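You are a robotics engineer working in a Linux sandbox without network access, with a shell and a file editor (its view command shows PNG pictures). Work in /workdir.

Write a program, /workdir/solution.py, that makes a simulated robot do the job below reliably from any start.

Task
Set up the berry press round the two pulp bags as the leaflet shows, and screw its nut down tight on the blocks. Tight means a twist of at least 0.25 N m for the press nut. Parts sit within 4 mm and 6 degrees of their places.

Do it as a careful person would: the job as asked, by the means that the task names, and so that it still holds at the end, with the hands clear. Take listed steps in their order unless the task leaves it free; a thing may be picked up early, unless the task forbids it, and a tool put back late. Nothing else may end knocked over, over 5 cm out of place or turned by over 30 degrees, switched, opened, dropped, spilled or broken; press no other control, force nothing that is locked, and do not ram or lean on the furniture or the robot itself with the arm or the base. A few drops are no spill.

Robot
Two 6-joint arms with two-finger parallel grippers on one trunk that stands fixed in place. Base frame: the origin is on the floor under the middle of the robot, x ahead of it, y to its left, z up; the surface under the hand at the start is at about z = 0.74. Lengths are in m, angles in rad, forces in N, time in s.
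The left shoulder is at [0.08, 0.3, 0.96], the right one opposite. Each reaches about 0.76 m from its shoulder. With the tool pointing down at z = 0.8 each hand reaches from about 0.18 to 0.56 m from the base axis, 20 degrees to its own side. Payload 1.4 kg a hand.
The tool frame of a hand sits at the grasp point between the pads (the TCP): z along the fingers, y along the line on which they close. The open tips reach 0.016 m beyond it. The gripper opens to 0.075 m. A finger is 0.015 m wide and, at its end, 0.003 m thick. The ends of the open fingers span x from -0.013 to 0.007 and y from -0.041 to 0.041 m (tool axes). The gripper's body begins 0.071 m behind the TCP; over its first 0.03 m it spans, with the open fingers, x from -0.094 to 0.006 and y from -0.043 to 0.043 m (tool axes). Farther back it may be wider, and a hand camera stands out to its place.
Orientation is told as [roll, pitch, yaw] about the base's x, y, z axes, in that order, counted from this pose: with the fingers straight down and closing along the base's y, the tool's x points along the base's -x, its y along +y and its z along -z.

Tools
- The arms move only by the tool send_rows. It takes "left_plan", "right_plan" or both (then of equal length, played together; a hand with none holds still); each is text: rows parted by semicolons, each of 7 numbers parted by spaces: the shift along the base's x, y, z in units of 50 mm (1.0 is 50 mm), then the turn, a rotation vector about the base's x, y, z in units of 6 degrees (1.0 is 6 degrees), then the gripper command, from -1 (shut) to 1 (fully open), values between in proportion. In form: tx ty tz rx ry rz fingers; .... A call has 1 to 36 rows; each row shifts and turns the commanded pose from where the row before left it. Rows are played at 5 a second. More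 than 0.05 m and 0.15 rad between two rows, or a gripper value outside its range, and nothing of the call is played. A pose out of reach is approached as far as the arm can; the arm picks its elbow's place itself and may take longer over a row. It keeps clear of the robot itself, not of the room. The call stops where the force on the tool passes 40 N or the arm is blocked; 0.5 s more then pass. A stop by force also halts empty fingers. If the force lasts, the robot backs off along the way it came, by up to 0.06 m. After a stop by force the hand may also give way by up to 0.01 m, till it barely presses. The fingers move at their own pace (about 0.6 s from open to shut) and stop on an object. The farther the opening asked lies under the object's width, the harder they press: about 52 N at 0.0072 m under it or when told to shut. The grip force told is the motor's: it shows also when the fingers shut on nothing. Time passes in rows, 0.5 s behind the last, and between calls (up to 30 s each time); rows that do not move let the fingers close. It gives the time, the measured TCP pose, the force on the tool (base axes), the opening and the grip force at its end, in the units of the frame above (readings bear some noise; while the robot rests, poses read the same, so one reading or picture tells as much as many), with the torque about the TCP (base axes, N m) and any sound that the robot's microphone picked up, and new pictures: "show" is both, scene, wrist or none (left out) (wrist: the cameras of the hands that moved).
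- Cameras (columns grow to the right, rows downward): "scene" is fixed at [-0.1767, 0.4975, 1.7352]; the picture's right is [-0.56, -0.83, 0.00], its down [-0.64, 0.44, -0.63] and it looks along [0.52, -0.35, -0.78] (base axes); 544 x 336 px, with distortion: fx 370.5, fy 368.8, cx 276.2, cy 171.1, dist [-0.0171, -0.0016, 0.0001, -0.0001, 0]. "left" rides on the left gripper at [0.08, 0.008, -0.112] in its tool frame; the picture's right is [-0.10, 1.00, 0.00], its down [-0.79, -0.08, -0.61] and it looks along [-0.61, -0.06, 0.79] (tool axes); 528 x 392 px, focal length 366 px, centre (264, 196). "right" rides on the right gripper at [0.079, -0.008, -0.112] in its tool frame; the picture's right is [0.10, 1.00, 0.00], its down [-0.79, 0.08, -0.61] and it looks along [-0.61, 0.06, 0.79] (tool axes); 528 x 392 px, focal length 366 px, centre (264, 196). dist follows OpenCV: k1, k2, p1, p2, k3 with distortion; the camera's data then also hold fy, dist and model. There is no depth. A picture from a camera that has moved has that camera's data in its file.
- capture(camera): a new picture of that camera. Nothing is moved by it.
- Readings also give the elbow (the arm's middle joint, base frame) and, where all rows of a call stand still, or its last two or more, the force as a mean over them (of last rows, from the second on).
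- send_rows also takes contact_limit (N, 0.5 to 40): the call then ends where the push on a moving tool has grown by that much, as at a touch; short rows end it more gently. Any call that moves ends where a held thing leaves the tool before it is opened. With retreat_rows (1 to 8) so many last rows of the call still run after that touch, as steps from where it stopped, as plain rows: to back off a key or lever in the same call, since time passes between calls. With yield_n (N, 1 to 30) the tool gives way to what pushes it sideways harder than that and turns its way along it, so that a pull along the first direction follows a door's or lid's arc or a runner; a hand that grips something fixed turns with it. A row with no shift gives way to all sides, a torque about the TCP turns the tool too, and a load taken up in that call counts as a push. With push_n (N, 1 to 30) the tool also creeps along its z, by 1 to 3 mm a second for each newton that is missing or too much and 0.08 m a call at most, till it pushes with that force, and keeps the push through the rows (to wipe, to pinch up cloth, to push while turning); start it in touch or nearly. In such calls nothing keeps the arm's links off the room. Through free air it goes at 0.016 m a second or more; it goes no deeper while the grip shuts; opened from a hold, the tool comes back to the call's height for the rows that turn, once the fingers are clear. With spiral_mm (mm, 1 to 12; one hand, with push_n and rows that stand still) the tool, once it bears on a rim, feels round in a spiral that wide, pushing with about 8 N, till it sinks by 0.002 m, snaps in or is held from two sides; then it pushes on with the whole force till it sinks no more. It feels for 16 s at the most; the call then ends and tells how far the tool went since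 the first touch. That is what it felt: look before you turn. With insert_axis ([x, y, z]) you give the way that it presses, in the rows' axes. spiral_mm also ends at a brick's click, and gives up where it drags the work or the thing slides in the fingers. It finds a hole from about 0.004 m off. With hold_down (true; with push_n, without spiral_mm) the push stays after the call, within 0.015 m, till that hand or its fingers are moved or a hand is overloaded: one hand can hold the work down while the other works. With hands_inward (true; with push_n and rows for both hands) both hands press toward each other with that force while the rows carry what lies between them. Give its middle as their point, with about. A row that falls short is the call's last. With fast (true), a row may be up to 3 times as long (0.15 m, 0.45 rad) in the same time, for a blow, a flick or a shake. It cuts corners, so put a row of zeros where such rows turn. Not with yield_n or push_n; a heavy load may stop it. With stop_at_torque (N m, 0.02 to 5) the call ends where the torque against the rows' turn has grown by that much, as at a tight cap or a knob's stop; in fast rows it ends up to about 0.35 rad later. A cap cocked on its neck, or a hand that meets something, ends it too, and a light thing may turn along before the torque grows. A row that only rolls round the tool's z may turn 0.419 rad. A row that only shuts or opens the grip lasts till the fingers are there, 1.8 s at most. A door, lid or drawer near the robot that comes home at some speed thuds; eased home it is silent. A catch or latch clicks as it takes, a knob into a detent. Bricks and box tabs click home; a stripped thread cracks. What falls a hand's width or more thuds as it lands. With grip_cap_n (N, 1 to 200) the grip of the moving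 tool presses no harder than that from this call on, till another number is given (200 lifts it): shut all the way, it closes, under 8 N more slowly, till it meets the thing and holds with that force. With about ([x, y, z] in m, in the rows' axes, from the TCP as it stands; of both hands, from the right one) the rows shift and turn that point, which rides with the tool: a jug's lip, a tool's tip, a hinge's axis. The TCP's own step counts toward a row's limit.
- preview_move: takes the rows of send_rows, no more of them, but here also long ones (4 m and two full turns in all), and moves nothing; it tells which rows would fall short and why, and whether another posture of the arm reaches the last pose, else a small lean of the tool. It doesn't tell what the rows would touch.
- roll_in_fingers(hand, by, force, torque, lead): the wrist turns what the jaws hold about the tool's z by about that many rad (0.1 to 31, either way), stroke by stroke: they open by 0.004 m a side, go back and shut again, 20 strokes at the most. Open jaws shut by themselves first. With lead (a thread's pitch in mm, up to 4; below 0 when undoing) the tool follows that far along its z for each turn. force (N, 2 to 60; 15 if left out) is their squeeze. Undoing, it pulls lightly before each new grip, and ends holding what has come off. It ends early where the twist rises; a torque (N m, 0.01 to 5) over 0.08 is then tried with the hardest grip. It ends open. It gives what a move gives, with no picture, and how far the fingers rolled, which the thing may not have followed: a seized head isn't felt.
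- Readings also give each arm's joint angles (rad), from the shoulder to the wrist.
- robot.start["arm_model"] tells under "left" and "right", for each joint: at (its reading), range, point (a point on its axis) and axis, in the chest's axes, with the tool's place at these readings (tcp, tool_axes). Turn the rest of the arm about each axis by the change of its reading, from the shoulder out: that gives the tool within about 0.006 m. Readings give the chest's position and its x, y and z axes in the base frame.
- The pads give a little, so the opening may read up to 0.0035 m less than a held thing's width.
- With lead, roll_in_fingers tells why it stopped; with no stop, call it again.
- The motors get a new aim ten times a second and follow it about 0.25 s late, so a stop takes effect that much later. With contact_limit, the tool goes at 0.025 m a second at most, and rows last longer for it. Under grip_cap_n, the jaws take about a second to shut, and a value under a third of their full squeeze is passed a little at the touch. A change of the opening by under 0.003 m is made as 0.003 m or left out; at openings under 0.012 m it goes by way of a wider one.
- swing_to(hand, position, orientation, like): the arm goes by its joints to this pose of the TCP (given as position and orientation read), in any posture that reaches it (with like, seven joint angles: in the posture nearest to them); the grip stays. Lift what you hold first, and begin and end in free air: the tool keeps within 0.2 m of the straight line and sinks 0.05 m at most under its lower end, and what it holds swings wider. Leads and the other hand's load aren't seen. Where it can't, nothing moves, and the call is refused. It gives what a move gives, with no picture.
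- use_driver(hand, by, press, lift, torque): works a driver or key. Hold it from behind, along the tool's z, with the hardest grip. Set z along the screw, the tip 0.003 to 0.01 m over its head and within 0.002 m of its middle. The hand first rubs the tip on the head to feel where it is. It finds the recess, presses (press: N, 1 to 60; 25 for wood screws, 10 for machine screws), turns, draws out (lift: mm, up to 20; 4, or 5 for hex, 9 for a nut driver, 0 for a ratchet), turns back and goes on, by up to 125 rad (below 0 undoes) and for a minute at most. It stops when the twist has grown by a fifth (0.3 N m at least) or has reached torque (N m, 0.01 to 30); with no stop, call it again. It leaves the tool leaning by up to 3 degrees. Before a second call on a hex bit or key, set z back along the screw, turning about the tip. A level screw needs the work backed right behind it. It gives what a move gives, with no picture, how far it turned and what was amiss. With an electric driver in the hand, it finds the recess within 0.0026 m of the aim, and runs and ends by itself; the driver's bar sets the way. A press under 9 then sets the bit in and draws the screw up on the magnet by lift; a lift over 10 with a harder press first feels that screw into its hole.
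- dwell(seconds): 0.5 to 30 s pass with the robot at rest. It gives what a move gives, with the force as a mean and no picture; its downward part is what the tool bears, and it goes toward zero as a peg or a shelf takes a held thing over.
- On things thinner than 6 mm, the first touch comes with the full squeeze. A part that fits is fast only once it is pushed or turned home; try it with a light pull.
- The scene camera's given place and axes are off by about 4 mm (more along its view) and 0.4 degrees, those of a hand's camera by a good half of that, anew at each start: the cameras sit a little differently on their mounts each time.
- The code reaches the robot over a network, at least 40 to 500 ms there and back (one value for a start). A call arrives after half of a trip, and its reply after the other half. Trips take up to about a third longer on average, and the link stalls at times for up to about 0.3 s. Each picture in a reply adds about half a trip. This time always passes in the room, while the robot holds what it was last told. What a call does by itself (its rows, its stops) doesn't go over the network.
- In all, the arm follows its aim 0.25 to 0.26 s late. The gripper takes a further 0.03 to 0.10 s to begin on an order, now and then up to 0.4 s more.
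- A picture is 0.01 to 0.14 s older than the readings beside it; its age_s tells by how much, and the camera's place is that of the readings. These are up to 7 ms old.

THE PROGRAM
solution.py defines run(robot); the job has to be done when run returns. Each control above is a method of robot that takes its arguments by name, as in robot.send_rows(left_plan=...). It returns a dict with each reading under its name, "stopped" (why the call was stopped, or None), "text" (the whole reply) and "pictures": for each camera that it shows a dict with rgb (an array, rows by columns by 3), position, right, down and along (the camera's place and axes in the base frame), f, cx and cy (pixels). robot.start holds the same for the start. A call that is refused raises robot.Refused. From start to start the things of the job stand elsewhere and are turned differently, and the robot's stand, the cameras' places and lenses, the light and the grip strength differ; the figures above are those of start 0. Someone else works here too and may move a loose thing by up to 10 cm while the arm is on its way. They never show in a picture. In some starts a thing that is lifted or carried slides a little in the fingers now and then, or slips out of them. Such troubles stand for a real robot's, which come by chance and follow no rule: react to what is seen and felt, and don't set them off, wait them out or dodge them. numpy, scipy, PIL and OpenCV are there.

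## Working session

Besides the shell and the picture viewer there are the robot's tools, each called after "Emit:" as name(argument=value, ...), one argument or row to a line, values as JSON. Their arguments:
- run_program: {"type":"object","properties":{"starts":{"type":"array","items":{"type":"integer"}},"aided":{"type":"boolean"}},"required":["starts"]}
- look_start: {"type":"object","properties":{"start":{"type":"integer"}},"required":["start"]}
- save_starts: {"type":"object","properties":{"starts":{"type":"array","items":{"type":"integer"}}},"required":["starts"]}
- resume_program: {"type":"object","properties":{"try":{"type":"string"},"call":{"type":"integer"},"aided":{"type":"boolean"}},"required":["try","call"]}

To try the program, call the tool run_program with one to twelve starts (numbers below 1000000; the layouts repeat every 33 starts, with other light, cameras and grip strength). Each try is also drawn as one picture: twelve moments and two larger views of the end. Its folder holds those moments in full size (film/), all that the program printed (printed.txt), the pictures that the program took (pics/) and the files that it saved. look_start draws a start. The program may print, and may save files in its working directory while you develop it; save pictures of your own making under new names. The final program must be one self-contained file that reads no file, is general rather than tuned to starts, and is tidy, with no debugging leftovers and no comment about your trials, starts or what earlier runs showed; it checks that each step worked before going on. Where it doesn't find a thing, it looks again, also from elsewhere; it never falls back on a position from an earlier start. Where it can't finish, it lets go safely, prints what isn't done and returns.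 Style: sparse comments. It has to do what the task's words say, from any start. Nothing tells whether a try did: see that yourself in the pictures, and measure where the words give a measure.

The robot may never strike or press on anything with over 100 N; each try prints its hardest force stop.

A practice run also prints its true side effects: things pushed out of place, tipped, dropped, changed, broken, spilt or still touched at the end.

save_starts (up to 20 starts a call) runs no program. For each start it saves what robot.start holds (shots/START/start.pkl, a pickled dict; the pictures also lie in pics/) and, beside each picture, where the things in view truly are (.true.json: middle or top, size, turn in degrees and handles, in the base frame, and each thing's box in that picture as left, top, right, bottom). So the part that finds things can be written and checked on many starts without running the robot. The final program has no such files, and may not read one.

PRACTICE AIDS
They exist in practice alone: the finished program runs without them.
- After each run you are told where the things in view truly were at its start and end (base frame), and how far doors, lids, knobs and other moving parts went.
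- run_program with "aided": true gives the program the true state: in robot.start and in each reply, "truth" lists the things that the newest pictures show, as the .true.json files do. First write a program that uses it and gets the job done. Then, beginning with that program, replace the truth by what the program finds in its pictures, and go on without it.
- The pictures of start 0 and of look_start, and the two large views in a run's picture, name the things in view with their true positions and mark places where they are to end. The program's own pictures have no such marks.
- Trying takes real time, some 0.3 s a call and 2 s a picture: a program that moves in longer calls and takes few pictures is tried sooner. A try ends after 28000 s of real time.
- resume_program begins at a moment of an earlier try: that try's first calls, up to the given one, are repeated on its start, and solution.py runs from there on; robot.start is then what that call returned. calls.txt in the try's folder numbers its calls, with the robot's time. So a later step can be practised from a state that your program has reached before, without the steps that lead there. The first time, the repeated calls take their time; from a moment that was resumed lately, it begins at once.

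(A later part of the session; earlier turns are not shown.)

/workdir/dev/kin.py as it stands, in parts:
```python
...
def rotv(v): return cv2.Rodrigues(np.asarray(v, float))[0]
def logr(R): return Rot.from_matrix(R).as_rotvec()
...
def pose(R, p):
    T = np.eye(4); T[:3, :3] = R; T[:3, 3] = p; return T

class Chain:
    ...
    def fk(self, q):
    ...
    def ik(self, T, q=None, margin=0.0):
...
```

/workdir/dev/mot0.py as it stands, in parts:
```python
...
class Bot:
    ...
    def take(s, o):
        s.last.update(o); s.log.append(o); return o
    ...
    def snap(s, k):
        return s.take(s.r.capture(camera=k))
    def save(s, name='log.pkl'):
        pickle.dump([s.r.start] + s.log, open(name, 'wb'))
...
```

Emit:
run_program(
  starts=[0],
)

```text
start 0: the program ran to its end; ended at 46 s after 44 calls; force stops 0; side effects: none; picture: runs/005_start0/film.png
truly, at the start (base frame, m): pulp bag middle [0.599, -0.063, 0.771], turned -63.0 degrees; basket half middle [0.405, -0.395, 0.787], turned -22.0 degrees; brass staple middle [0.378, -0.218, 0.766], turned -86.0 degrees; half-round board middle [0.283, 0.182, 0.758], turned -121.0 degrees; press block middle [0.277, -0.225, 0.753], turned -76.0 degrees; pulp bag middle [0.565, 0.147, 0.771], turned 44.0 degrees; basket half middle [0.453, 0.357, 0.787], turned 7.0 degrees; brass staple middle [0.374, -0.152, 0.766], turned -86.0 degrees; half-round board middle [0.31, 0.388, 0.758], turned -17.0 degrees; press block middle [0.475, -0.201, 0.753], turned 152.0 degrees; press nut middle [0.332, 0.041, 0.758], turned -142.0 degrees; staple holder middle [0.376, -0.185, 0.754], turned -86.0 degrees; leaflet middle [0.769, 0.327, 0.873], turned -87.0 degrees
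truly, at the end (base frame, m): pulp bag middle [0.599, -0.063, 0.771], turned -63.0 degrees; basket half middle [0.405, -0.395, 0.787], turned -22.0 degrees; brass staple middle [0.378, -0.218, 0.766], turned -86.0 degrees; half-round board middle [0.283, 0.182, 0.758], turned -121.0 degrees; press block middle [0.277, -0.225, 0.753], turned -76.0 degrees; pulp bag middle [0.565, 0.147, 0.771], turned 44.0 degrees; basket half middle [0.453, 0.357, 0.787], turned 7.0 degrees; brass staple middle [0.374, -0.152, 0.766], turned -86.0 degrees; half-round board middle [0.31, 0.388, 0.758], turned -17.0 degrees; press block middle [0.475, -0.201, 0.753], turned 152.0 degrees; press nut middle [0.332, 0.041, 0.758], turned -142.0 degrees; staple holder middle [0.376, -0.185, 0.754], turned -86.0 degrees; leaflet middle [0.769, 0.327, 0.873], turned -87.0 degrees
-1. -1.]
[ 50.  50. -50. -50.  50.  50.] [ -0.8  -7.3   7.3  19.2 -16.3 -14.9] [-5.1, -3.6, -0.9] [-0.05, 0.1, 0.07] [ 0. -0.  1. -1.  3.  0.]
dither [ 1.1  2.6  0.4 -2.6  4.   6.5]
[-50. -50.  50.  50. -50. -50.] [  3.    8.6  -7.2 -14.3  19.   16.8] [4.1, 2.5, 0.8] [0.06, -0.06, -0.02] [-0.  0. -1.  1.  1. -0.]
dither [ 0.5  4.3  1.   3.  -5.  -2.3]
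[ 50.  50. -50. -50.  50.  50.] [ -2.5   1.8  -7.5  23.7 -20.6 -15.6] [-4.8, -1.6, -1.0] [-0.04, 0.04, 0.04] [ 0. -0. -0. -0.  0. -1.]
dither [-0.3  4.2 -5.7 -4.1  2.5  5.2]
[-50. -50.  50.  50. -50. -50.] [  1.6   9.8  -9.1 -14.4  14.5  15.6] [3.6, 1.6, -0.4] [-0.01, -0.07, -0.07] [ 1. -0. -1.  1. -1.  1.]
dither [-2.2  2.5 -5.9 10.8 -7.9 -6.5]
[ 50.  50. -50. -50.  50.  50.] [ -0.6  -1.9  -2.1  23.2 -17.9 -10.3] [-6.5, -3.1, -1.8] [-0.04, 0.08, 0.01] [ 0.  1.  0. -1.  1.  2.]
[ 50.  50. -50. -50.  50.  50.] [  0.7  -1.3  -3.8  17.7 -12.8  -4.9] [-4.6, -3.1, -1.0] [0.02, 0.08, 0.05] [ 1. -1. -2.  1. -1.  0.]
clock: 43.4
left_position: [0.4001, 0.3016, 0.8852]
left_orientation: [0.009, -0.007, -0.012]
left_contact_force: [0.5, 0.0, -0.2]
left_wrist_torque: [0.0, 0.0, 0.0]
left_opening: 0.075
left_grip_force: 0.1
left_joint angles: [0.002, 0.471, 0.0, 1.62, 1.044, 1.58, -0.01]
left_elbow: [0.2, 0.3001, 1.1949]
right_position: [0.4736, -0.0995, 0.9587]
right_orientation: [-0.01, -0.448, 0.444]
right_contact_force: [5.9, 2.8, 1.1]
right_wrist_torque: [0.07, -0.09, -0.01]
right_opening: 0.075
right_grip_force: 0.1
right_joint angles: [0.456, 0.483, 0.0, 1.325, 0.885, 1.587, 0.012]
right_elbow: [0.1882, -0.2369, 1.1939]
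chest position: [-0.0, -0.0001, 0.9599]
chest axes: [[1.0, 0.0, 0.0], [0.0, 1.0, 0.0], [0.0, 0.0, 1.0]]
swing [  2.1   3.3   3.2 -18.   15.3  10.9]
[0. 0. 0. 0. 0. 0.] [ 0.2  3.6  1.9 -9.1  7.   8.4] [0.3, 0.5, -2.2] [0.0, -0.05, -0.04] [ 0.  2. -4.  1. -0. -1.]
[ 50.  50. -50. -50.  50.  50.] [ -2.7  -1.5  -5.6  25.2 -17.7 -15.8] [-5.8, -3.1, -1.8] [-0.06, 0.11, 0.08] [ 0.  3. -5.  3. -1. -1.]
[0. 0. 0. 0. 0. 0.] [  1.1  10.7 -11.  -10.2  15.3  17.3] [6.0, 2.7, 0.3] [0.05, -0.06, -0.07] [-1.  3. -3.  2. -1.  1.]
{'stopped': None, 'text': "right hand would fall short: row 2 (row 2: the arm can't take that pose from this posture; short by 0.358 m and 0.0 rad; no clear posture reaches the last pose from here)", 'right hand would fall short': "row 2 (row 2: the arm can't take that pose from this posture; short by 0.358 m and 0.0 rad; no clear posture reaches the last pose from here)", 'pictures': {}}
```

```bash
cd /workdir; cut -c1-170 runs/005_start0/printed.txt | head -42
```

```text
[0. 0. 0. 0. 0. 0.] [ -1.3   3.7  -5.7  14.2 -10.    8.9] [-5.9, -3.4, -1.5] [0.0, 0.12, -0.03] [ 1. -1.  2.  0.  1. -0.]
[ 5.  5. -5. -5.  5.  5.] [-1.1  2.4 -6.8 10.7 -6.7  2.2] [0.2, -0.5, 0.9] [0.01, 0.06, 0.04] [1. 0. 0. 1. 2. 0.]
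[ 10.  10. -10. -10.  10.  10.] [-1.4  3.7 -8.1 15.7 -9.3 -2.1] [-6.2, -3.2, -1.9] [0.01, 0.11, 0.0] [-0.  2. -3.  1.  0.  1.]
[ 15.  15. -15. -15.  15.  15.] [ -0.    4.  -11.4  15.8  -6.7  -6. ] [1.1, 0.6, 2.2] [0.0, 0.09, 0.05] [ 1.  2. -2.  1.  1.  0.]
[ 20.  20. -20. -20.  20.  20.] [ -1.5   3.5 -10.4  20.3  -9.2  -7.7] [-7.1, -3.4, -3.2] [0.03, 0.07, 0.05] [-0.  1. -3.  3.  1.  0.]
[ 25.  25. -25. -25.  25.  25.] [ -3.4   4.8 -11.1  20.7 -13.7 -11.8] [-6.0, -4.8, -3.2] [0.03, 0.08, 0.03] [ 1.  1.  0. -1. -1. -1.]
[ 30.  30. -30. -30.  30.  30.] [ -1.1   1.5  -9.2  20.3  -9.7 -12.9] [-4.6, -3.8, -0.1] [-0.06, 0.09, 0.05] [-0.  2. -3.  3. -1.  0.]
[ 35.  35. -35. -35.  35.  35.] [ -3.1   3.6  -8.6  17.8 -10.2  -9.1] [-7.3, -4.0, -2.2] [-0.02, 0.08, 0.09] [ 1.  2. -3.  2.  1. -0.]
[ 40.  40. -40. -40.  40.  40.] [ -0.5   1.   -4.2  14.2  -8.4 -11. ] [1.7, 0.2, 2.6] [-0.08, 0.06, 0.08] [-1.  1. -1.  0.  0.  1.]
[ 45.  45. -45. -45.  45.  45.] [ 0.2  1.3 -5.4 15.6 -5.3 -8.2] [-7.8, -4.3, -2.1] [-0.01, 0.06, 0.04] [ 0. -1. -0.  1. -0. -1.]
[ 50.  50. -50. -50.  50.  50.] [ -0.    3.8 -11.8  22.7  -7.1  -7.2] [-4.2, -3.6, -0.9] [-0.03, 0.08, 0.02] [-0.  2. -3.  3. -0. -1.]
[ 50.  50. -50. -50.  50.  50.] [ 0.7  2.2 -8.8 19.4 -4.7 -6.6] [-4.3, -3.1, -1.4] [-0.01, 0.11, 0.05] [ 1.  0.  0. -0.  2. -1.]
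[ 45.  45. -45. -45.  45.  45.] [  2.1   6.7 -10.3  15.3   0.3  -1.2] [4.5, 2.4, 2.9] [-0.02, 0.06, 0.02] [ 0.  2. -1.  2.  2. -0.]
[ 40.  40. -40. -40.  40.  40.] [ 2.   9.3 -6.5  6.9  3.1  3.8] [7.5, 4.2, 1.7] [-0.02, 0.04, -0.01] [-0.  0. -1.  0.  1. -0.]
[ 35.  35. -35. -35.  35.  35.] [1.  4.6 0.4 1.5 5.1 7. ] [6.7, 4.5, 1.6] [-0.04, 0.01, -0.03] [-0. -1. -0. -0. -2. -2.]
[ 30.  30. -30. -30.  30.  30.] [ 2.5  7.3 -3.6 -4.1 10.6  8.8] [-1.4, 0.0, -2.0] [0.03, -0.04, -0.02] [-1. -1. -0. -1.  0.  1.]
[ 25.  25. -25. -25.  25.  25.] [ 3.1  9.3 -7.3 -7.7 11.6 11.8] [5.7, 3.6, 0.8] [0.01, -0.06, -0.01] [ 0. -1.  1.  0.  1. -0.]
[ 20.  20. -20. -20.  20.  20.] [ 2.7  8.8 -4.4 -6.3 12.4 11.2] [-1.6, -0.4, -3.2] [0.0, -0.1, -0.06] [ 1. -0.  2. -0. -1.  0.]
[ 15.  15. -15. -15.  15.  15.] [ 1.8  6.7 -2.4 -9.6  7.5  6.4] [6.9, 4.2, 0.9] [0.01, -0.07, -0.05] [-0. -0. -0. -0.  0. -2.]
[ 10.  10. -10. -10.  10.  10.] [ 2.8  7.7 -4.6 -8.5 10.7  7.8] [3.6, 2.8, -0.5] [0.01, -0.07, -0.08] [ 1. -2.  1. -1. -1.  1.]
[ 5.  5. -5. -5.  5.  5.] [  2.7   4.3  -0.6 -11.2  13.4   8.3] [6.5, 2.8, 0.9] [0.02, -0.05, -0.07] [ 1. -1. -0.  0. -1. -1.]
[0. 0. 0. 0. 0. 0.] [ 3.3  9.3 -5.1 -5.7 13.4  9.3] [2.9, 1.6, -2.0] [-0.01, -0.07, -0.06] [ 0.  1. -2. -1. -1. -1.]
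[-5. -5.  5.  5. -5. -5.] [  1.9   4.4   0.8 -10.8  10.5  10.4] [6.7, 3.9, 1.5] [-0.04, -0.07, -0.04] [ 1. -1.  0. -1.  0.  0.]
[-10. -10.  10.  10. -10. -10.] [  1.5   2.    4.3 -14.9  10.2  10.5] [4.9, 2.3, 0.4] [-0.03, -0.05, -0.04] [ 0.  1. -1.  0.  0.  0.]
[-15. -15.  15.  15. -15. -15.] [  1.3   3.1   3.3 -13.    7.8   8. ] [4.4, 2.9, 0.1] [-0.01, -0.04, -0.08] [ 0.  1. -1.  0. -0.  0.]
[ 40.  40. -40. -40.  40.  40.] [ -4.    1.2  -5.6  22.1 -18.5 -14.8] [-5.6, -2.5, -2.0] [-0.03, 0.1, 0.05] [ 0.  1. -2.  1.  0.  1.]
[-15. -15.  15.  15. -15. -15.] [  1.6   5.8  -2.3 -18.2  15.6  12. ] [5.3, 1.7, 1.9] [0.04, -0.08, -0.08] [ 1.  2. -1.  0.  0. -0.]
[ 80.  80. -80. -80.  80.  80.] [ -3.1  -1.2  -0.6  15.1 -17.7 -14.3] [0.6, 0.1, 1.8] [0.0, 0.1, 0.04] [-0.  2. -2.  1. -1. -0.]
[-15. -15.  15.  15. -15. -15.] [ -0.2   5.4  -1.3 -20.8  17.5  13.9] [5.4, 2.2, 0.7] [0.04, -0.05, -0.04] [-1. -1.  0. -1. -1. -1.]
[ 50.  50. -50. -50.  50.  50.] [ -0.8  -7.3   7.3  19.2 -16.3 -14.9] [-5.1, -3.6, -0.9] [-0.05, 0.1, 0.07] [ 0. -0.  1. -1.  3.  0.]
dither [ 1.1  2.6  0.4 -2.6  4.   6.5]
[-50. -50.  50.  50. -50. -50.] [  3.    8.6  -7.2 -14.3  19.   16.8] [4.1, 2.5, 0.8] [0.06, -0.06, -0.02] [-0.  0. -1.  1.  1. -0.]
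dither [ 0.5  4.3  1.   3.  -5.  -2.3]
[ 50.  50. -50. -50.  50.  50.] [ -2.5   1.8  -7.5  23.7 -20.6 -15.6] [-4.8, -1.6, -1.0] [-0.04, 0.04, 0.04] [ 0. -0. -0. -0.  0. -1.]
dither [-0.3  4.2 -5.7 -4.1  2.5  5.2]
[-50. -50.  50.  50. -50. -50.] [  1.6   9.8  -9.1 -14.4  14.5  15.6] [3.6, 1.6, -0.4] [-0.01, -0.07, -0.07] [ 1. -0. -1.  1. -1.  1.]
dither [-2.2  2.5 -5.9 10.8 -7.9 -6.5]
[ 50.  50. -50. -50.  50.  50.] [ -0.6  -1.9  -2.1  23.2 -17.9 -10.3] [-6.5, -3.1, -1.8] [-0.04, 0.08, 0.01] [ 0.  1.  0. -1.  1.  2.]
[ 50.  50. -50. -50.  50.  50.] [  0.7  -1.3  -3.8  17.7 -12.8  -4.9] [-4.6, -3.1, -1.0] [0.02, 0.08, 0.05] [ 1. -1. -2.  1. -1.  0.]
clock: 43.4
left_position: [0.4001, 0.3016, 0.8852]
left_orientation: [0.009, -0.007, -0.012]
```

```bash
cd /workdir && cat >> dev/mot0.py <<'EOF'

def campose(p):
    R = np.array([p['right'], p['down'], p['along']], float).T
    u, _, vt = np.linalg.svd(R)
    return pose(u @ vt, p['position'])
HAND = np.array([[0, y, 0.016] for y in (-0.041, 0.041)] + [[x, y, z] for x in (-0.094, 0.01) for y in (-0.09, 0.09) for z in (-0.07, -0.12)]
                + [[x, y, z] for x in (0.06, 0.115) for y in (-0.03, 0.03) for z in (-0.09, -0.14)] + [[0, 0, 0.016], [-0.044, 0, -0.2]])
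class Viewer(Bot):
    def __init__(s, robot):
        super().__init__(robot)
        s.X = {k: np.linalg.inv(s.T(k)) @ campose(robot.start['pictures'][k]) for k in s.ch}
        s.rng = np.random.default_rng(0); s.qc = {k: s.q(k) for k in s.ch}
        s.obs = [(np.array(t['centre'][:2]), np.hypot(*t['size'][:2]) / 2, t['foot_top_z'][1]) for t in robot.start['truth'] if t['name'] != 'leaflet']
    def clear(s, k, q):
        T, _, pts = s.ch[k].fk(q)
        P = np.vstack([HAND @ T[:3, :3].T + T[:3, 3], pts[3:] - [0, 0, 0.04]])
        if P[:, 2].min() < 0.775 or P[:, 0].min() < 0.17: return False
        if ((P[:, 0] > 0.64) & (P[:, 1] > -0.05)).any() or P[:, 0].max() > 0.8 or np.abs(P[:, 1]).max() > 0.6: return False
        if (P[:, 1] * (1 if k == 'left' else -1)).min() < -0.2: return False
        for c, r, h in s.obs:
            if ((np.linalg.norm(P[:, :2] - c, axis=1) < r + 0.035) & (P[:, 2] < h + 0.03)).any(): return False
        return True
    def goq(s, k, q, g=None):
        if g is not None: s.g[k] = g
        c = s.ch[k]; a = s.qc[k]
        n = int(max(1, np.ceil(np.abs(q - a).max() / 0.1), np.ceil(np.linalg.norm(c.fk(q)[0][:3, 3] - c.fk(a)[0][:3, 3]) / 0.035)))
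        while True:
            Ts = [s.cmd[k]] + [c.fk(a + (q - a) * (i + 1) / n)[0] for i in range(n)]
            rows = np.array([np.r_[(B[:3, 3] - A[:3, 3]) / 0.05, logr(B[:3, :3] @ A[:3, :3].T) / np.radians(6), s.g[k]] for A, B in zip(Ts, Ts[1:])])
            if np.linalg.norm(rows[:, :3], axis=1).max() < 0.95 and np.linalg.norm(rows[:, 3:6], axis=1).max() < 1.38: break
            n += 1
        for i in range(0, n, 36):
            o = s.take(s.r.send_rows(**{k + '_plan': ';'.join(' '.join('%.5f' % x for x in r) for r in rows[i:i + 36])}))
            if o['stopped'] or 'out of reach' in o['text']: print('PROBLEM', o['text'])
        s.cmd[k] = Ts[-1]; s.qc[k] = q.copy()
    def pathok(s, k, a, b): return all(s.clear(k, a + (b - a) * t) for t in np.linspace(0, 1, 12))
    def travel(s, k, q):
        a = s.qc[k]
        if s.pathok(k, a, q): return s.goq(k, q)
        for i in range(300):
            m = (a + q) / 2 + s.rng.normal(size=6) * 0.3
            if (m > s.ch[k].lim[:, 0] + 0.1).all() and (m < s.ch[k].lim[:, 1] - 0.1).all() and s.pathok(k, a, m) and s.pathok(k, m, q):
                s.goq(k, m); return s.goq(k, q)
        print('no path')
    def views(s, k, P, d, n, el=(15, 90), pix=(264, 125)):
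        out = []; c = s.ch[k]
        for i in range(1500):
            az = s.rng.uniform(0, 2 * np.pi); e = np.radians(s.rng.uniform(*el))
            u = np.array([np.cos(az) * np.cos(e), np.sin(az) * np.cos(e), np.sin(e)])
            v = np.array([(pix[0] - 264) / 366, (pix[1] - 196) / 366, 1]); v /= np.linalg.norm(v)
            R = rotv(u * s.rng.uniform(0, 2 * np.pi)) @ Rot.align_vectors([-u], [v])[0].as_matrix()
            T = pose(R, P + u * d) @ np.linalg.inv(s.X[k])
            if T[2, 2] > -0.1: continue
            q, ok = c.ik(T, margin=0.12)
            if ok and abs(q[4] - 1.57) < 1.2 and s.clear(k, q): out.append((u, q))
            if len(out) > 40: break
        if not out: return []
        sel = [max(out, key=lambda a: a[0][2])]
        while len(sel) < n:
            sel.append(max(out, key=lambda a: min(np.linalg.norm(a[0] - b[0]) for b in sel)))
        return [a[1] for a in sel]
    def tour(s, k, qs):
        qs = list(qs)
        while qs:
            i = int(np.argmin([np.abs(q - s.qc[k]).max() for q in qs]))
            s.travel(k, qs.pop(i)); s.snap(k)
EOF
cat > solution.py <<'EOF'
import sys, os
sys.path.insert(0, '/workdir/dev')
from mot0 import *
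def run(robot):
    b = Viewer(robot)
    press = np.array([0.485, 0.0, 0.78])
    b.obs.append((press[:2], 0.13, 0.80)); b.obs.append((press[:2], 0.04, 0.97))
    tr = robot.start['truth']
    for k in ('left', 'right'):
        for g in (0.0, -0.5, -1, 1):
            b.goq(k, b.qc[k], g); robot.dwell(seconds=0.5); b.snap(k)
        qs = b.views(k, press + [0, 0, 0.02], 0.33, 7, pix=(264, 140))
        for t in tr:
            if t['name'] in ('leaflet', 'brass staple'): continue
            if (t['centre'][1] > 0) == (k == 'left'):
                qs += b.views(k, np.array(t['centre']), 0.24 if t['name'] == 'basket half' else 0.2, 3 if t['name'] == 'press block' else 5)
        print(k, len(qs))
        b.tour(k, qs)
        b.travel(k, b.ch[k].q0 + [-0.4, -0.3, 0, 0, 0, 0])
    b.save()
EOF
```

```text
(no output)
```

Emit:
run_program(
  starts=[0],
  aided=true,
)

```text
start 0: the program ran to its end; ended at 237 s after 136 calls; force stops 0; side effects: none; picture: runs/006_start0/film.png
truly, at the start (base frame, m): pulp bag middle [0.599, -0.063, 0.771], turned -63.0 degrees; basket half middle [0.405, -0.395, 0.787], turned -22.0 degrees; brass staple middle [0.378, -0.218, 0.766], turned -86.0 degrees; half-round board middle [0.283, 0.182, 0.758], turned -121.0 degrees; press block middle [0.277, -0.225, 0.753], turned -76.0 degrees; pulp bag middle [0.565, 0.147, 0.771], turned 44.0 degrees; basket half middle [0.453, 0.357, 0.787], turned 7.0 degrees; brass staple middle [0.374, -0.152, 0.766], turned -86.0 degrees; half-round board middle [0.31, 0.388, 0.758], turned -17.0 degrees; press block middle [0.475, -0.201, 0.753], turned 152.0 degrees; press nut middle [0.332, 0.041, 0.758], turned -142.0 degrees; staple holder middle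 [0.376, -0.185, 0.754], turned -86.0 degrees; leaflet middle [0.769, 0.327, 0.873], turned -87.0 degrees
truly, at the end (base frame, m): pulp bag middle [0.599, -0.063, 0.771], turned -63.0 degrees; basket half middle [0.405, -0.395, 0.787], turned -22.0 degrees; brass staple middle [0.378, -0.218, 0.766], turned -86.0 degrees; half-round board middle [0.283, 0.182, 0.758], turned -121.0 degrees; press block middle [0.277, -0.225, 0.753], turned -76.0 degrees; pulp bag middle [0.565, 0.147, 0.771], turned 44.0 degrees; basket half middle [0.453, 0.357, 0.787], turned 7.0 degrees; brass staple middle [0.374, -0.152, 0.766], turned -86.0 degrees; half-round board middle [0.31, 0.388, 0.758], turned -17.0 degrees; press block middle [0.475, -0.201, 0.753], turned 152.0 degrees; press nut middle [0.332, 0.041, 0.758], turned -142.0 degrees; staple holder middle [0.376, -0.185, 0.754], turned -86.0 degrees; leaflet middle [0.769, 0.327, 0.873], turned -87.0 degrees
left 27
no path
right 18
```

```bash
cd /workdir; cat > dev/show.py <<'EOF'
import pickle,cv2,sys,numpy as np
def pics(run):
    L=pickle.load(open(f'/workdir/runs/{run}/log.pkl','rb'))
    out=[]; last={}
    for o in L:
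        last.update({k:v for k,v in o.items() if k!='pictures'})
        for k,p in o.get('pictures',{}).items():
            if k!='scene': out.append(dict(p,cam=k,read=dict(last)))
    return L[0],out
def sheet(ims,name,cols=3,labels=None,scale=1):
    ims=[np.ascontiguousarray(i) for i in ims]
    if scale!=1: ims=[cv2.resize(i,None,fx=scale,fy=scale,interpolation=cv2.INTER_AREA if scale<1 else cv2.INTER_CUBIC) for i in ims]
    for n,i in enumerate(ims): cv2.putText(i,str(labels[n] if labels is not None else n),(4,18),0,0.6,(255,255,0),2)
    while len(ims)%cols: ims.append(ims[0]*0)
    cv2.imwrite('/workdir/v/'+name,np.vstack([np.hstack(ims[i:i+cols]) for i in range(0,len(ims),cols)])[...,::-1])
EOF
python3 -c "
import sys; sys.path.insert(0,'dev')
from show import *
s,P=pics('006_start0'); print(len(P))
sheet([p['rgb'] for p in P[:30]],'a.png',5,scale=0.7)
sheet([p['rgb'] for p in P[30:]],'b.png',5,range(30,70),scale=0.7)
"
```

```text
55
```

View /workdir/v/a.png

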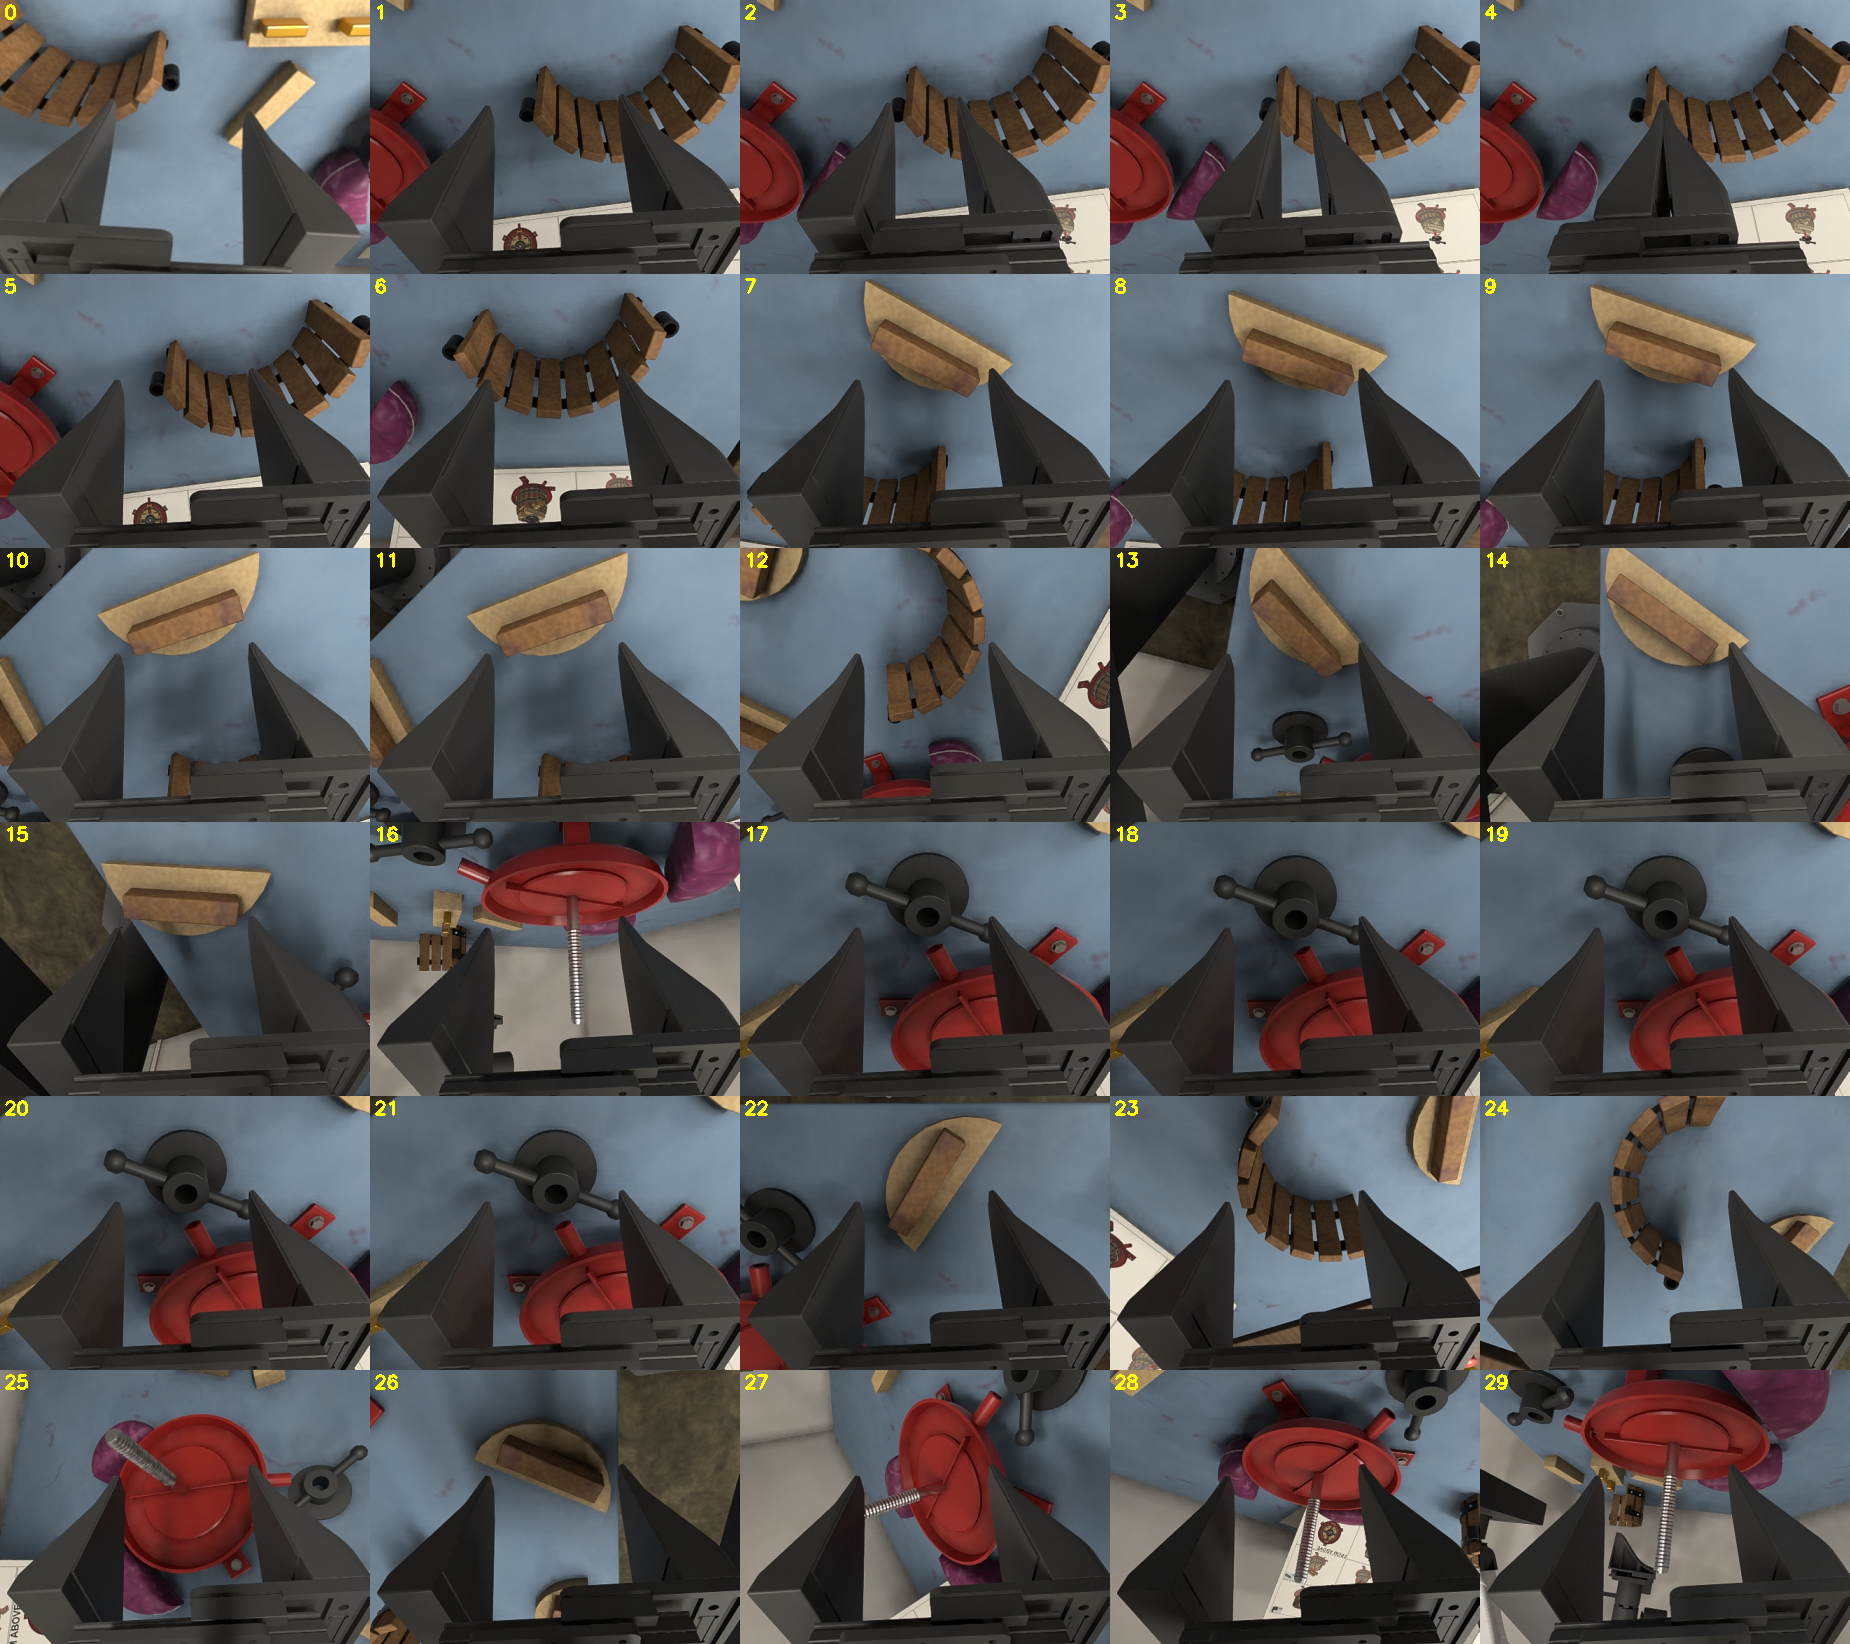

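View /workdir/v/b.png

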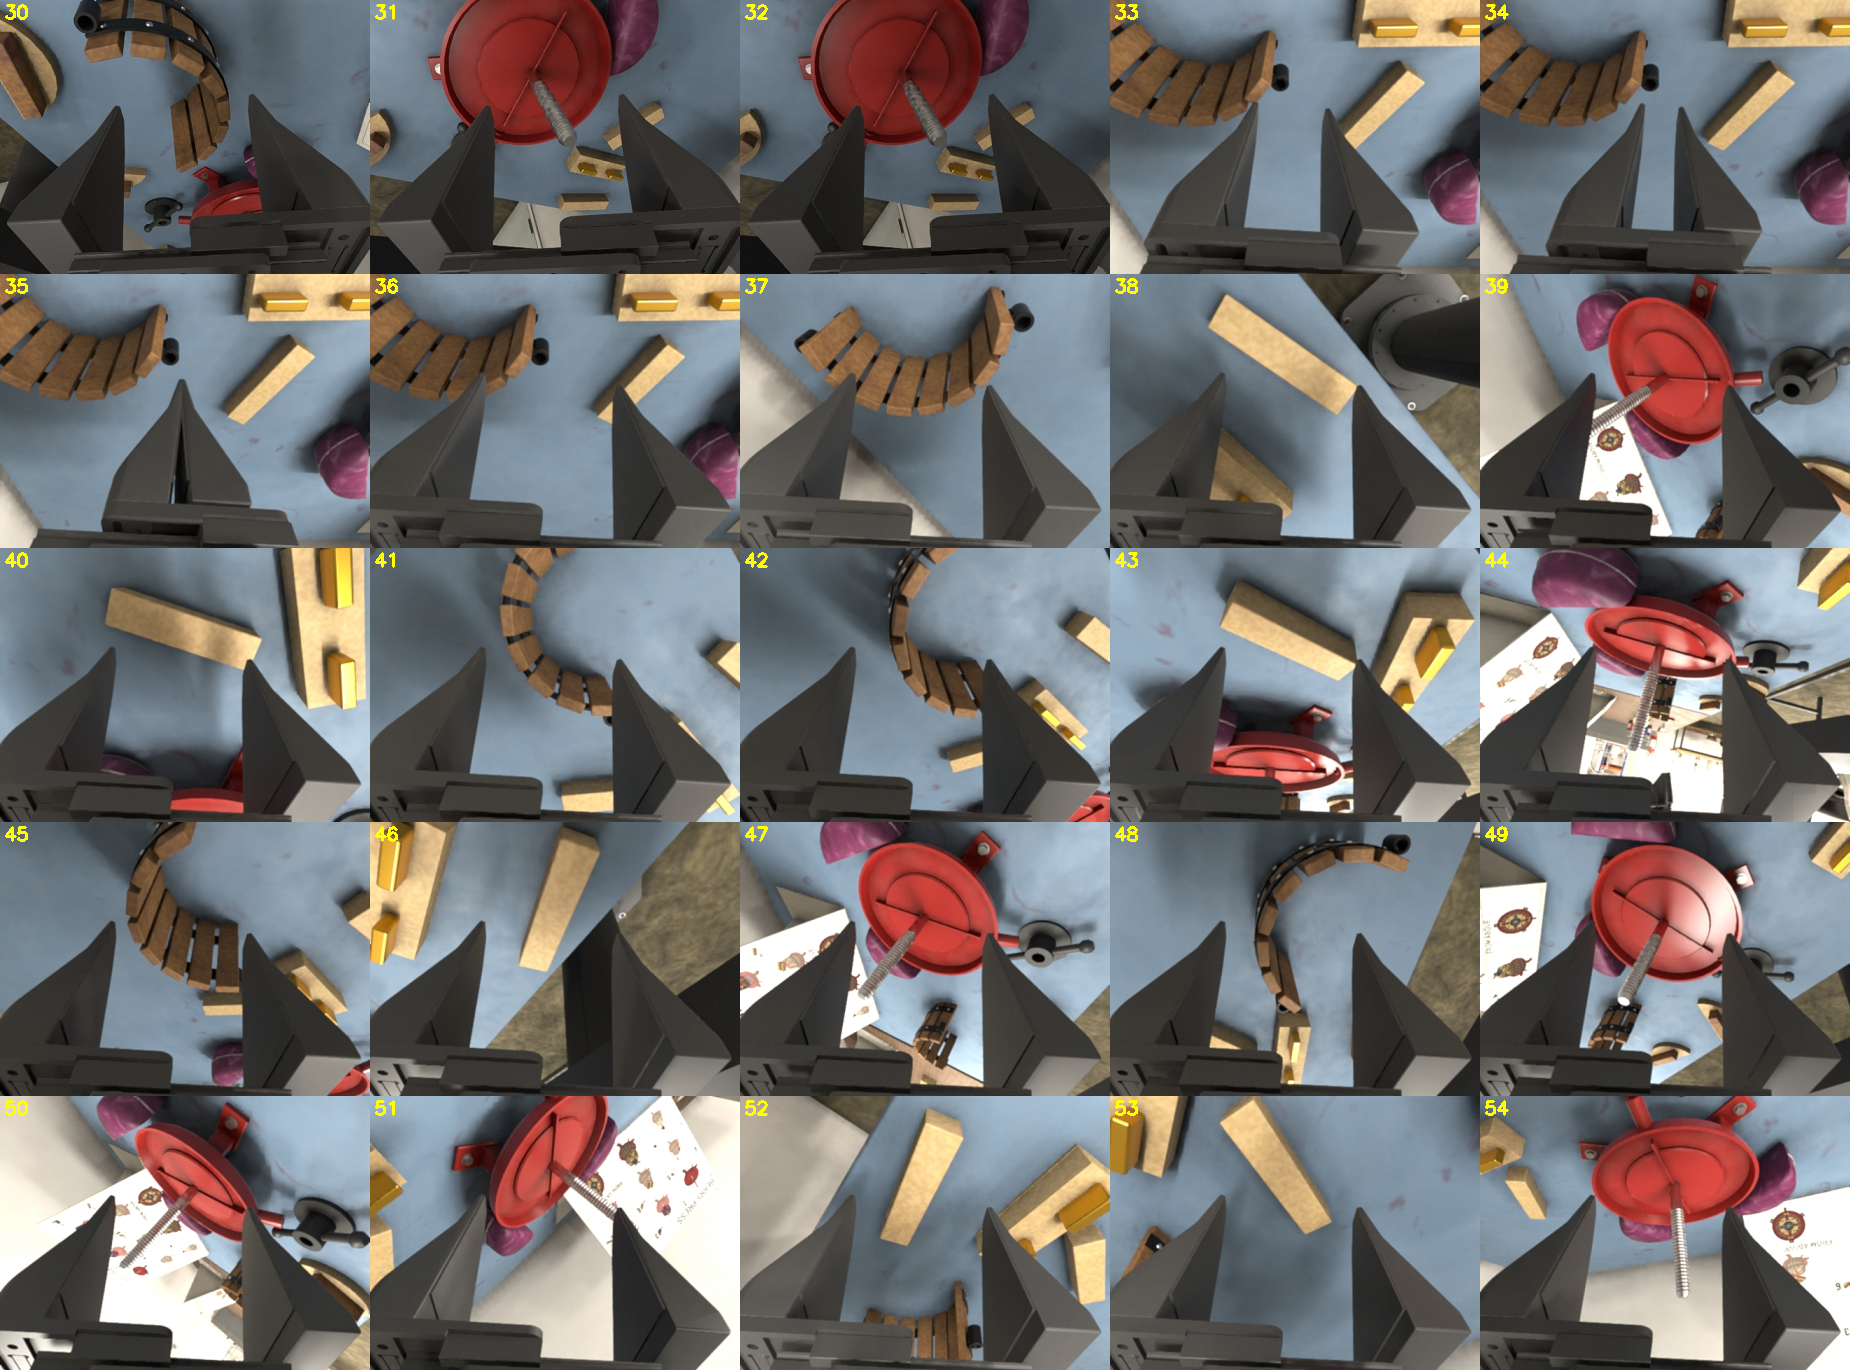

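```bash
cd /workdir; python3 -c "
import sys; sys.path.insert(0,'dev')
from show import *
s,P=pics('006_start0')
def crop(i,x,y,w=270,h=200): return P[i]['rgb'][y:y+h,x:x+w]
g=lambda im:(255*(im/255.)**0.75).astype(np.uint8)
sheet([g(c) for c in [crop(16,100,0,340,250),crop(29,100,0,340,250),crop(31,60,0,340,250),crop(30,80,0,340,250),crop(6,100,0,340,250),crop(17,120,20,340,250)]],'a.png',2,scale=2.5)
"
```

```text
(no output)
```

View /workdir/v/a.png

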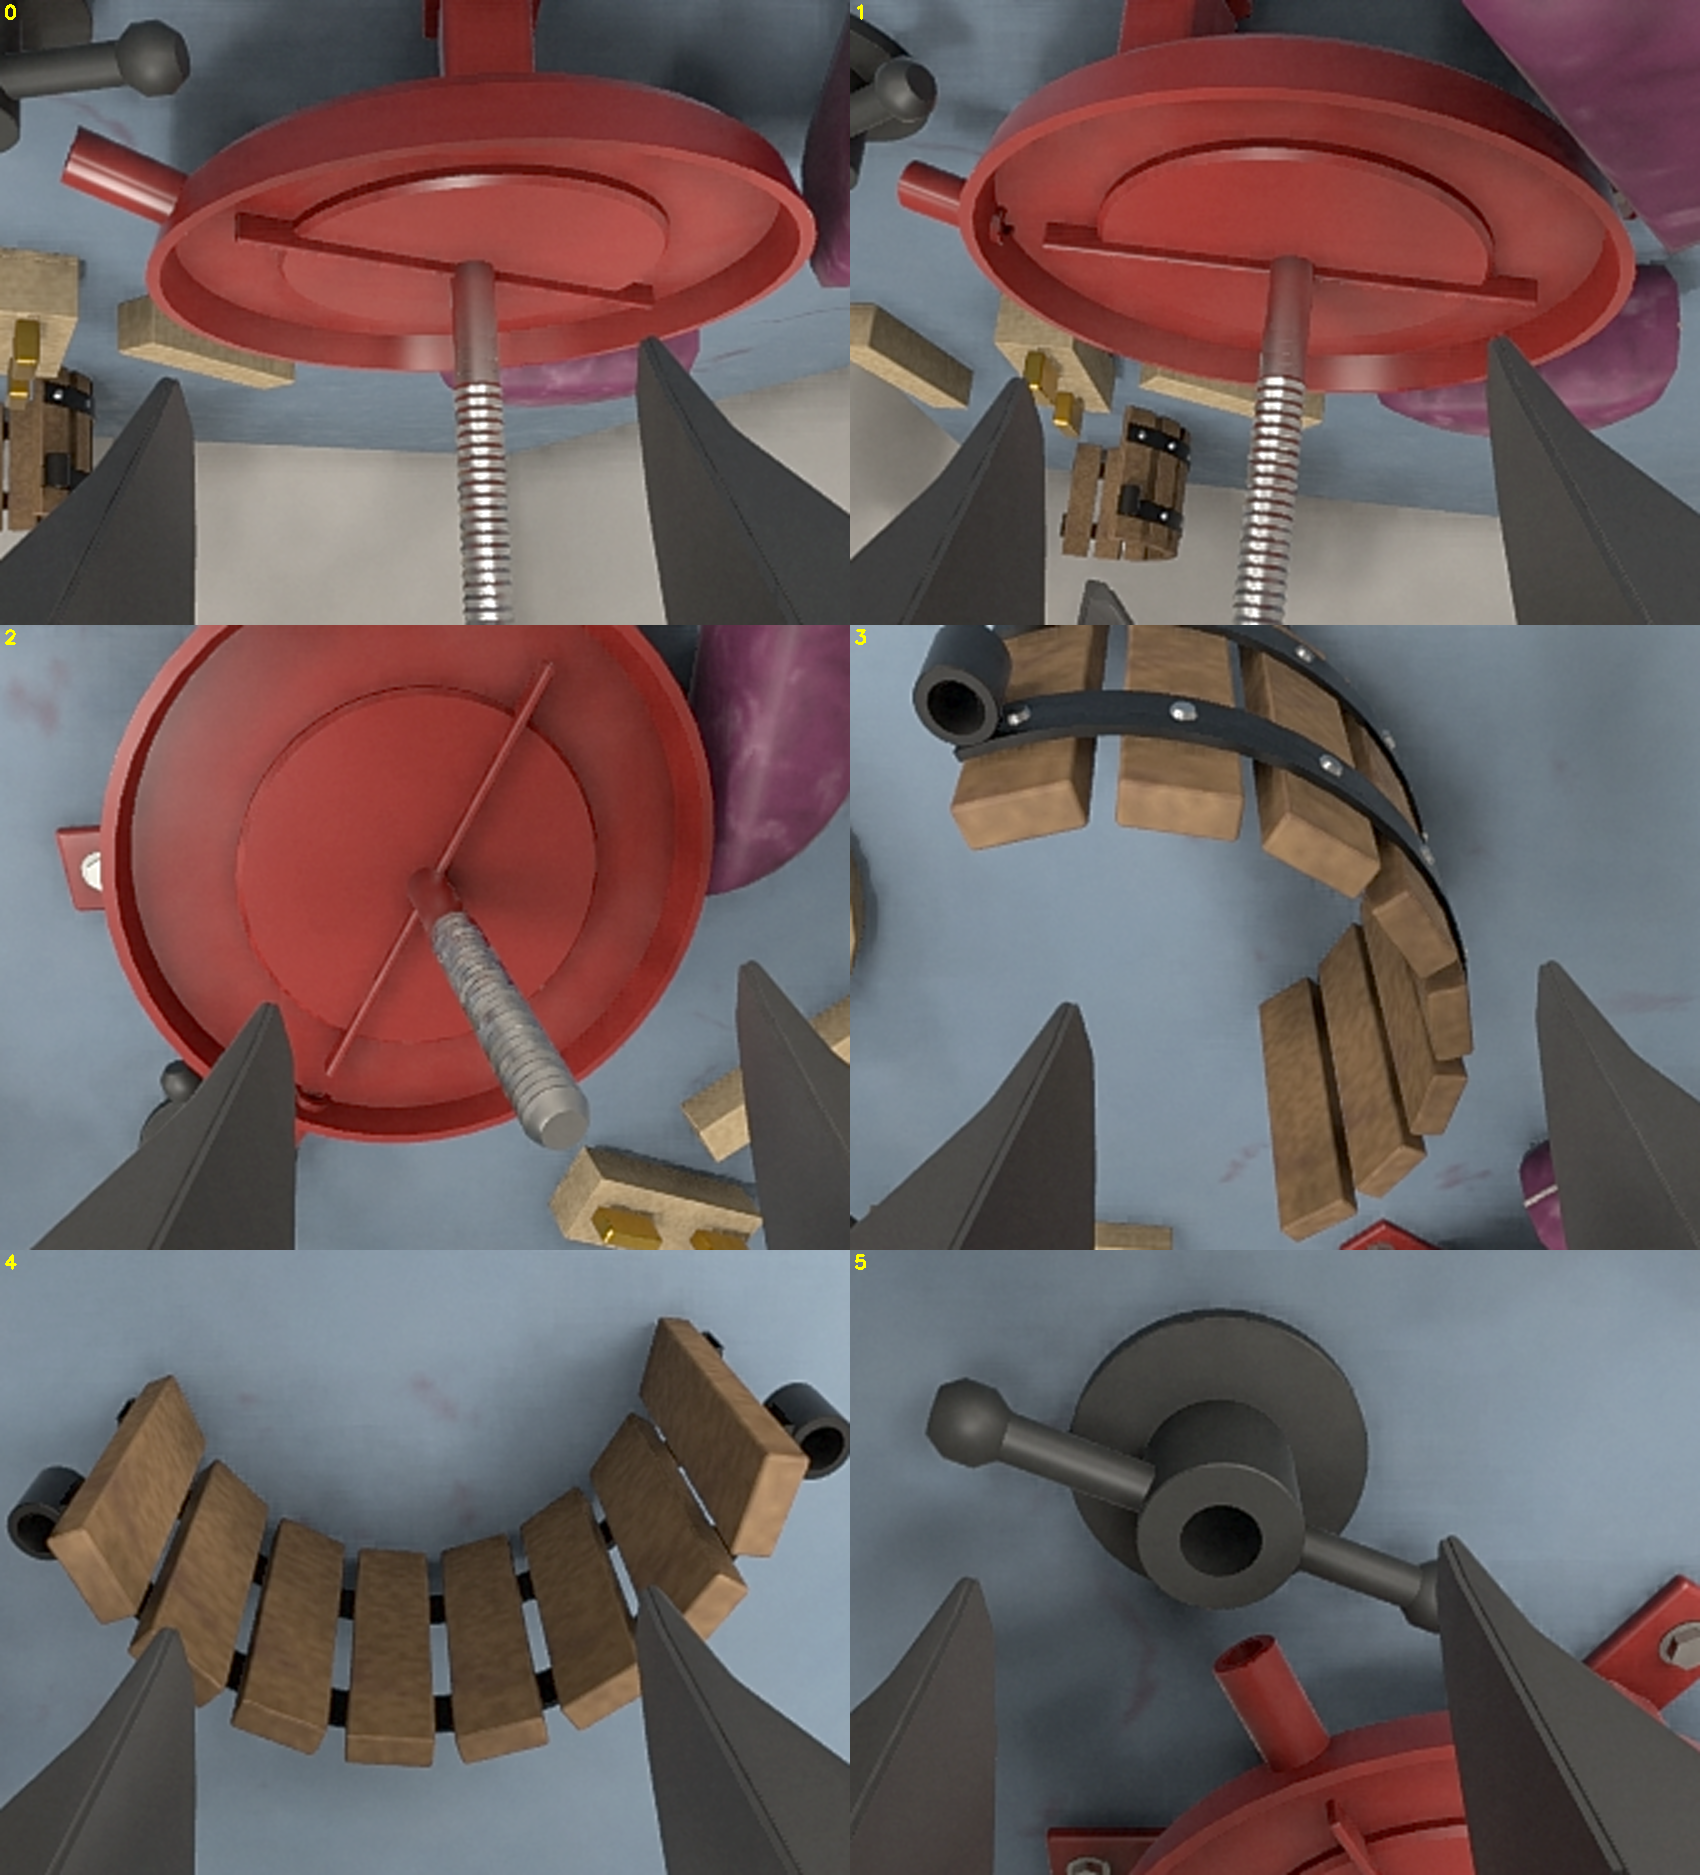

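```bash
cd /workdir; python3 -c "
import sys; sys.path.insert(0,'dev')
from show import *
ims=[]
for i in range(33):
    d=pickle.load(open(f'shots/{i}/start.pkl','rb'))
    ims+= [d['pictures'][k]['rgb'] for k in (('left',) if i%2 else ('right',))]
sheet(ims[:30],'a.png',6,scale=0.55)
"
```

```text
(no output)
```

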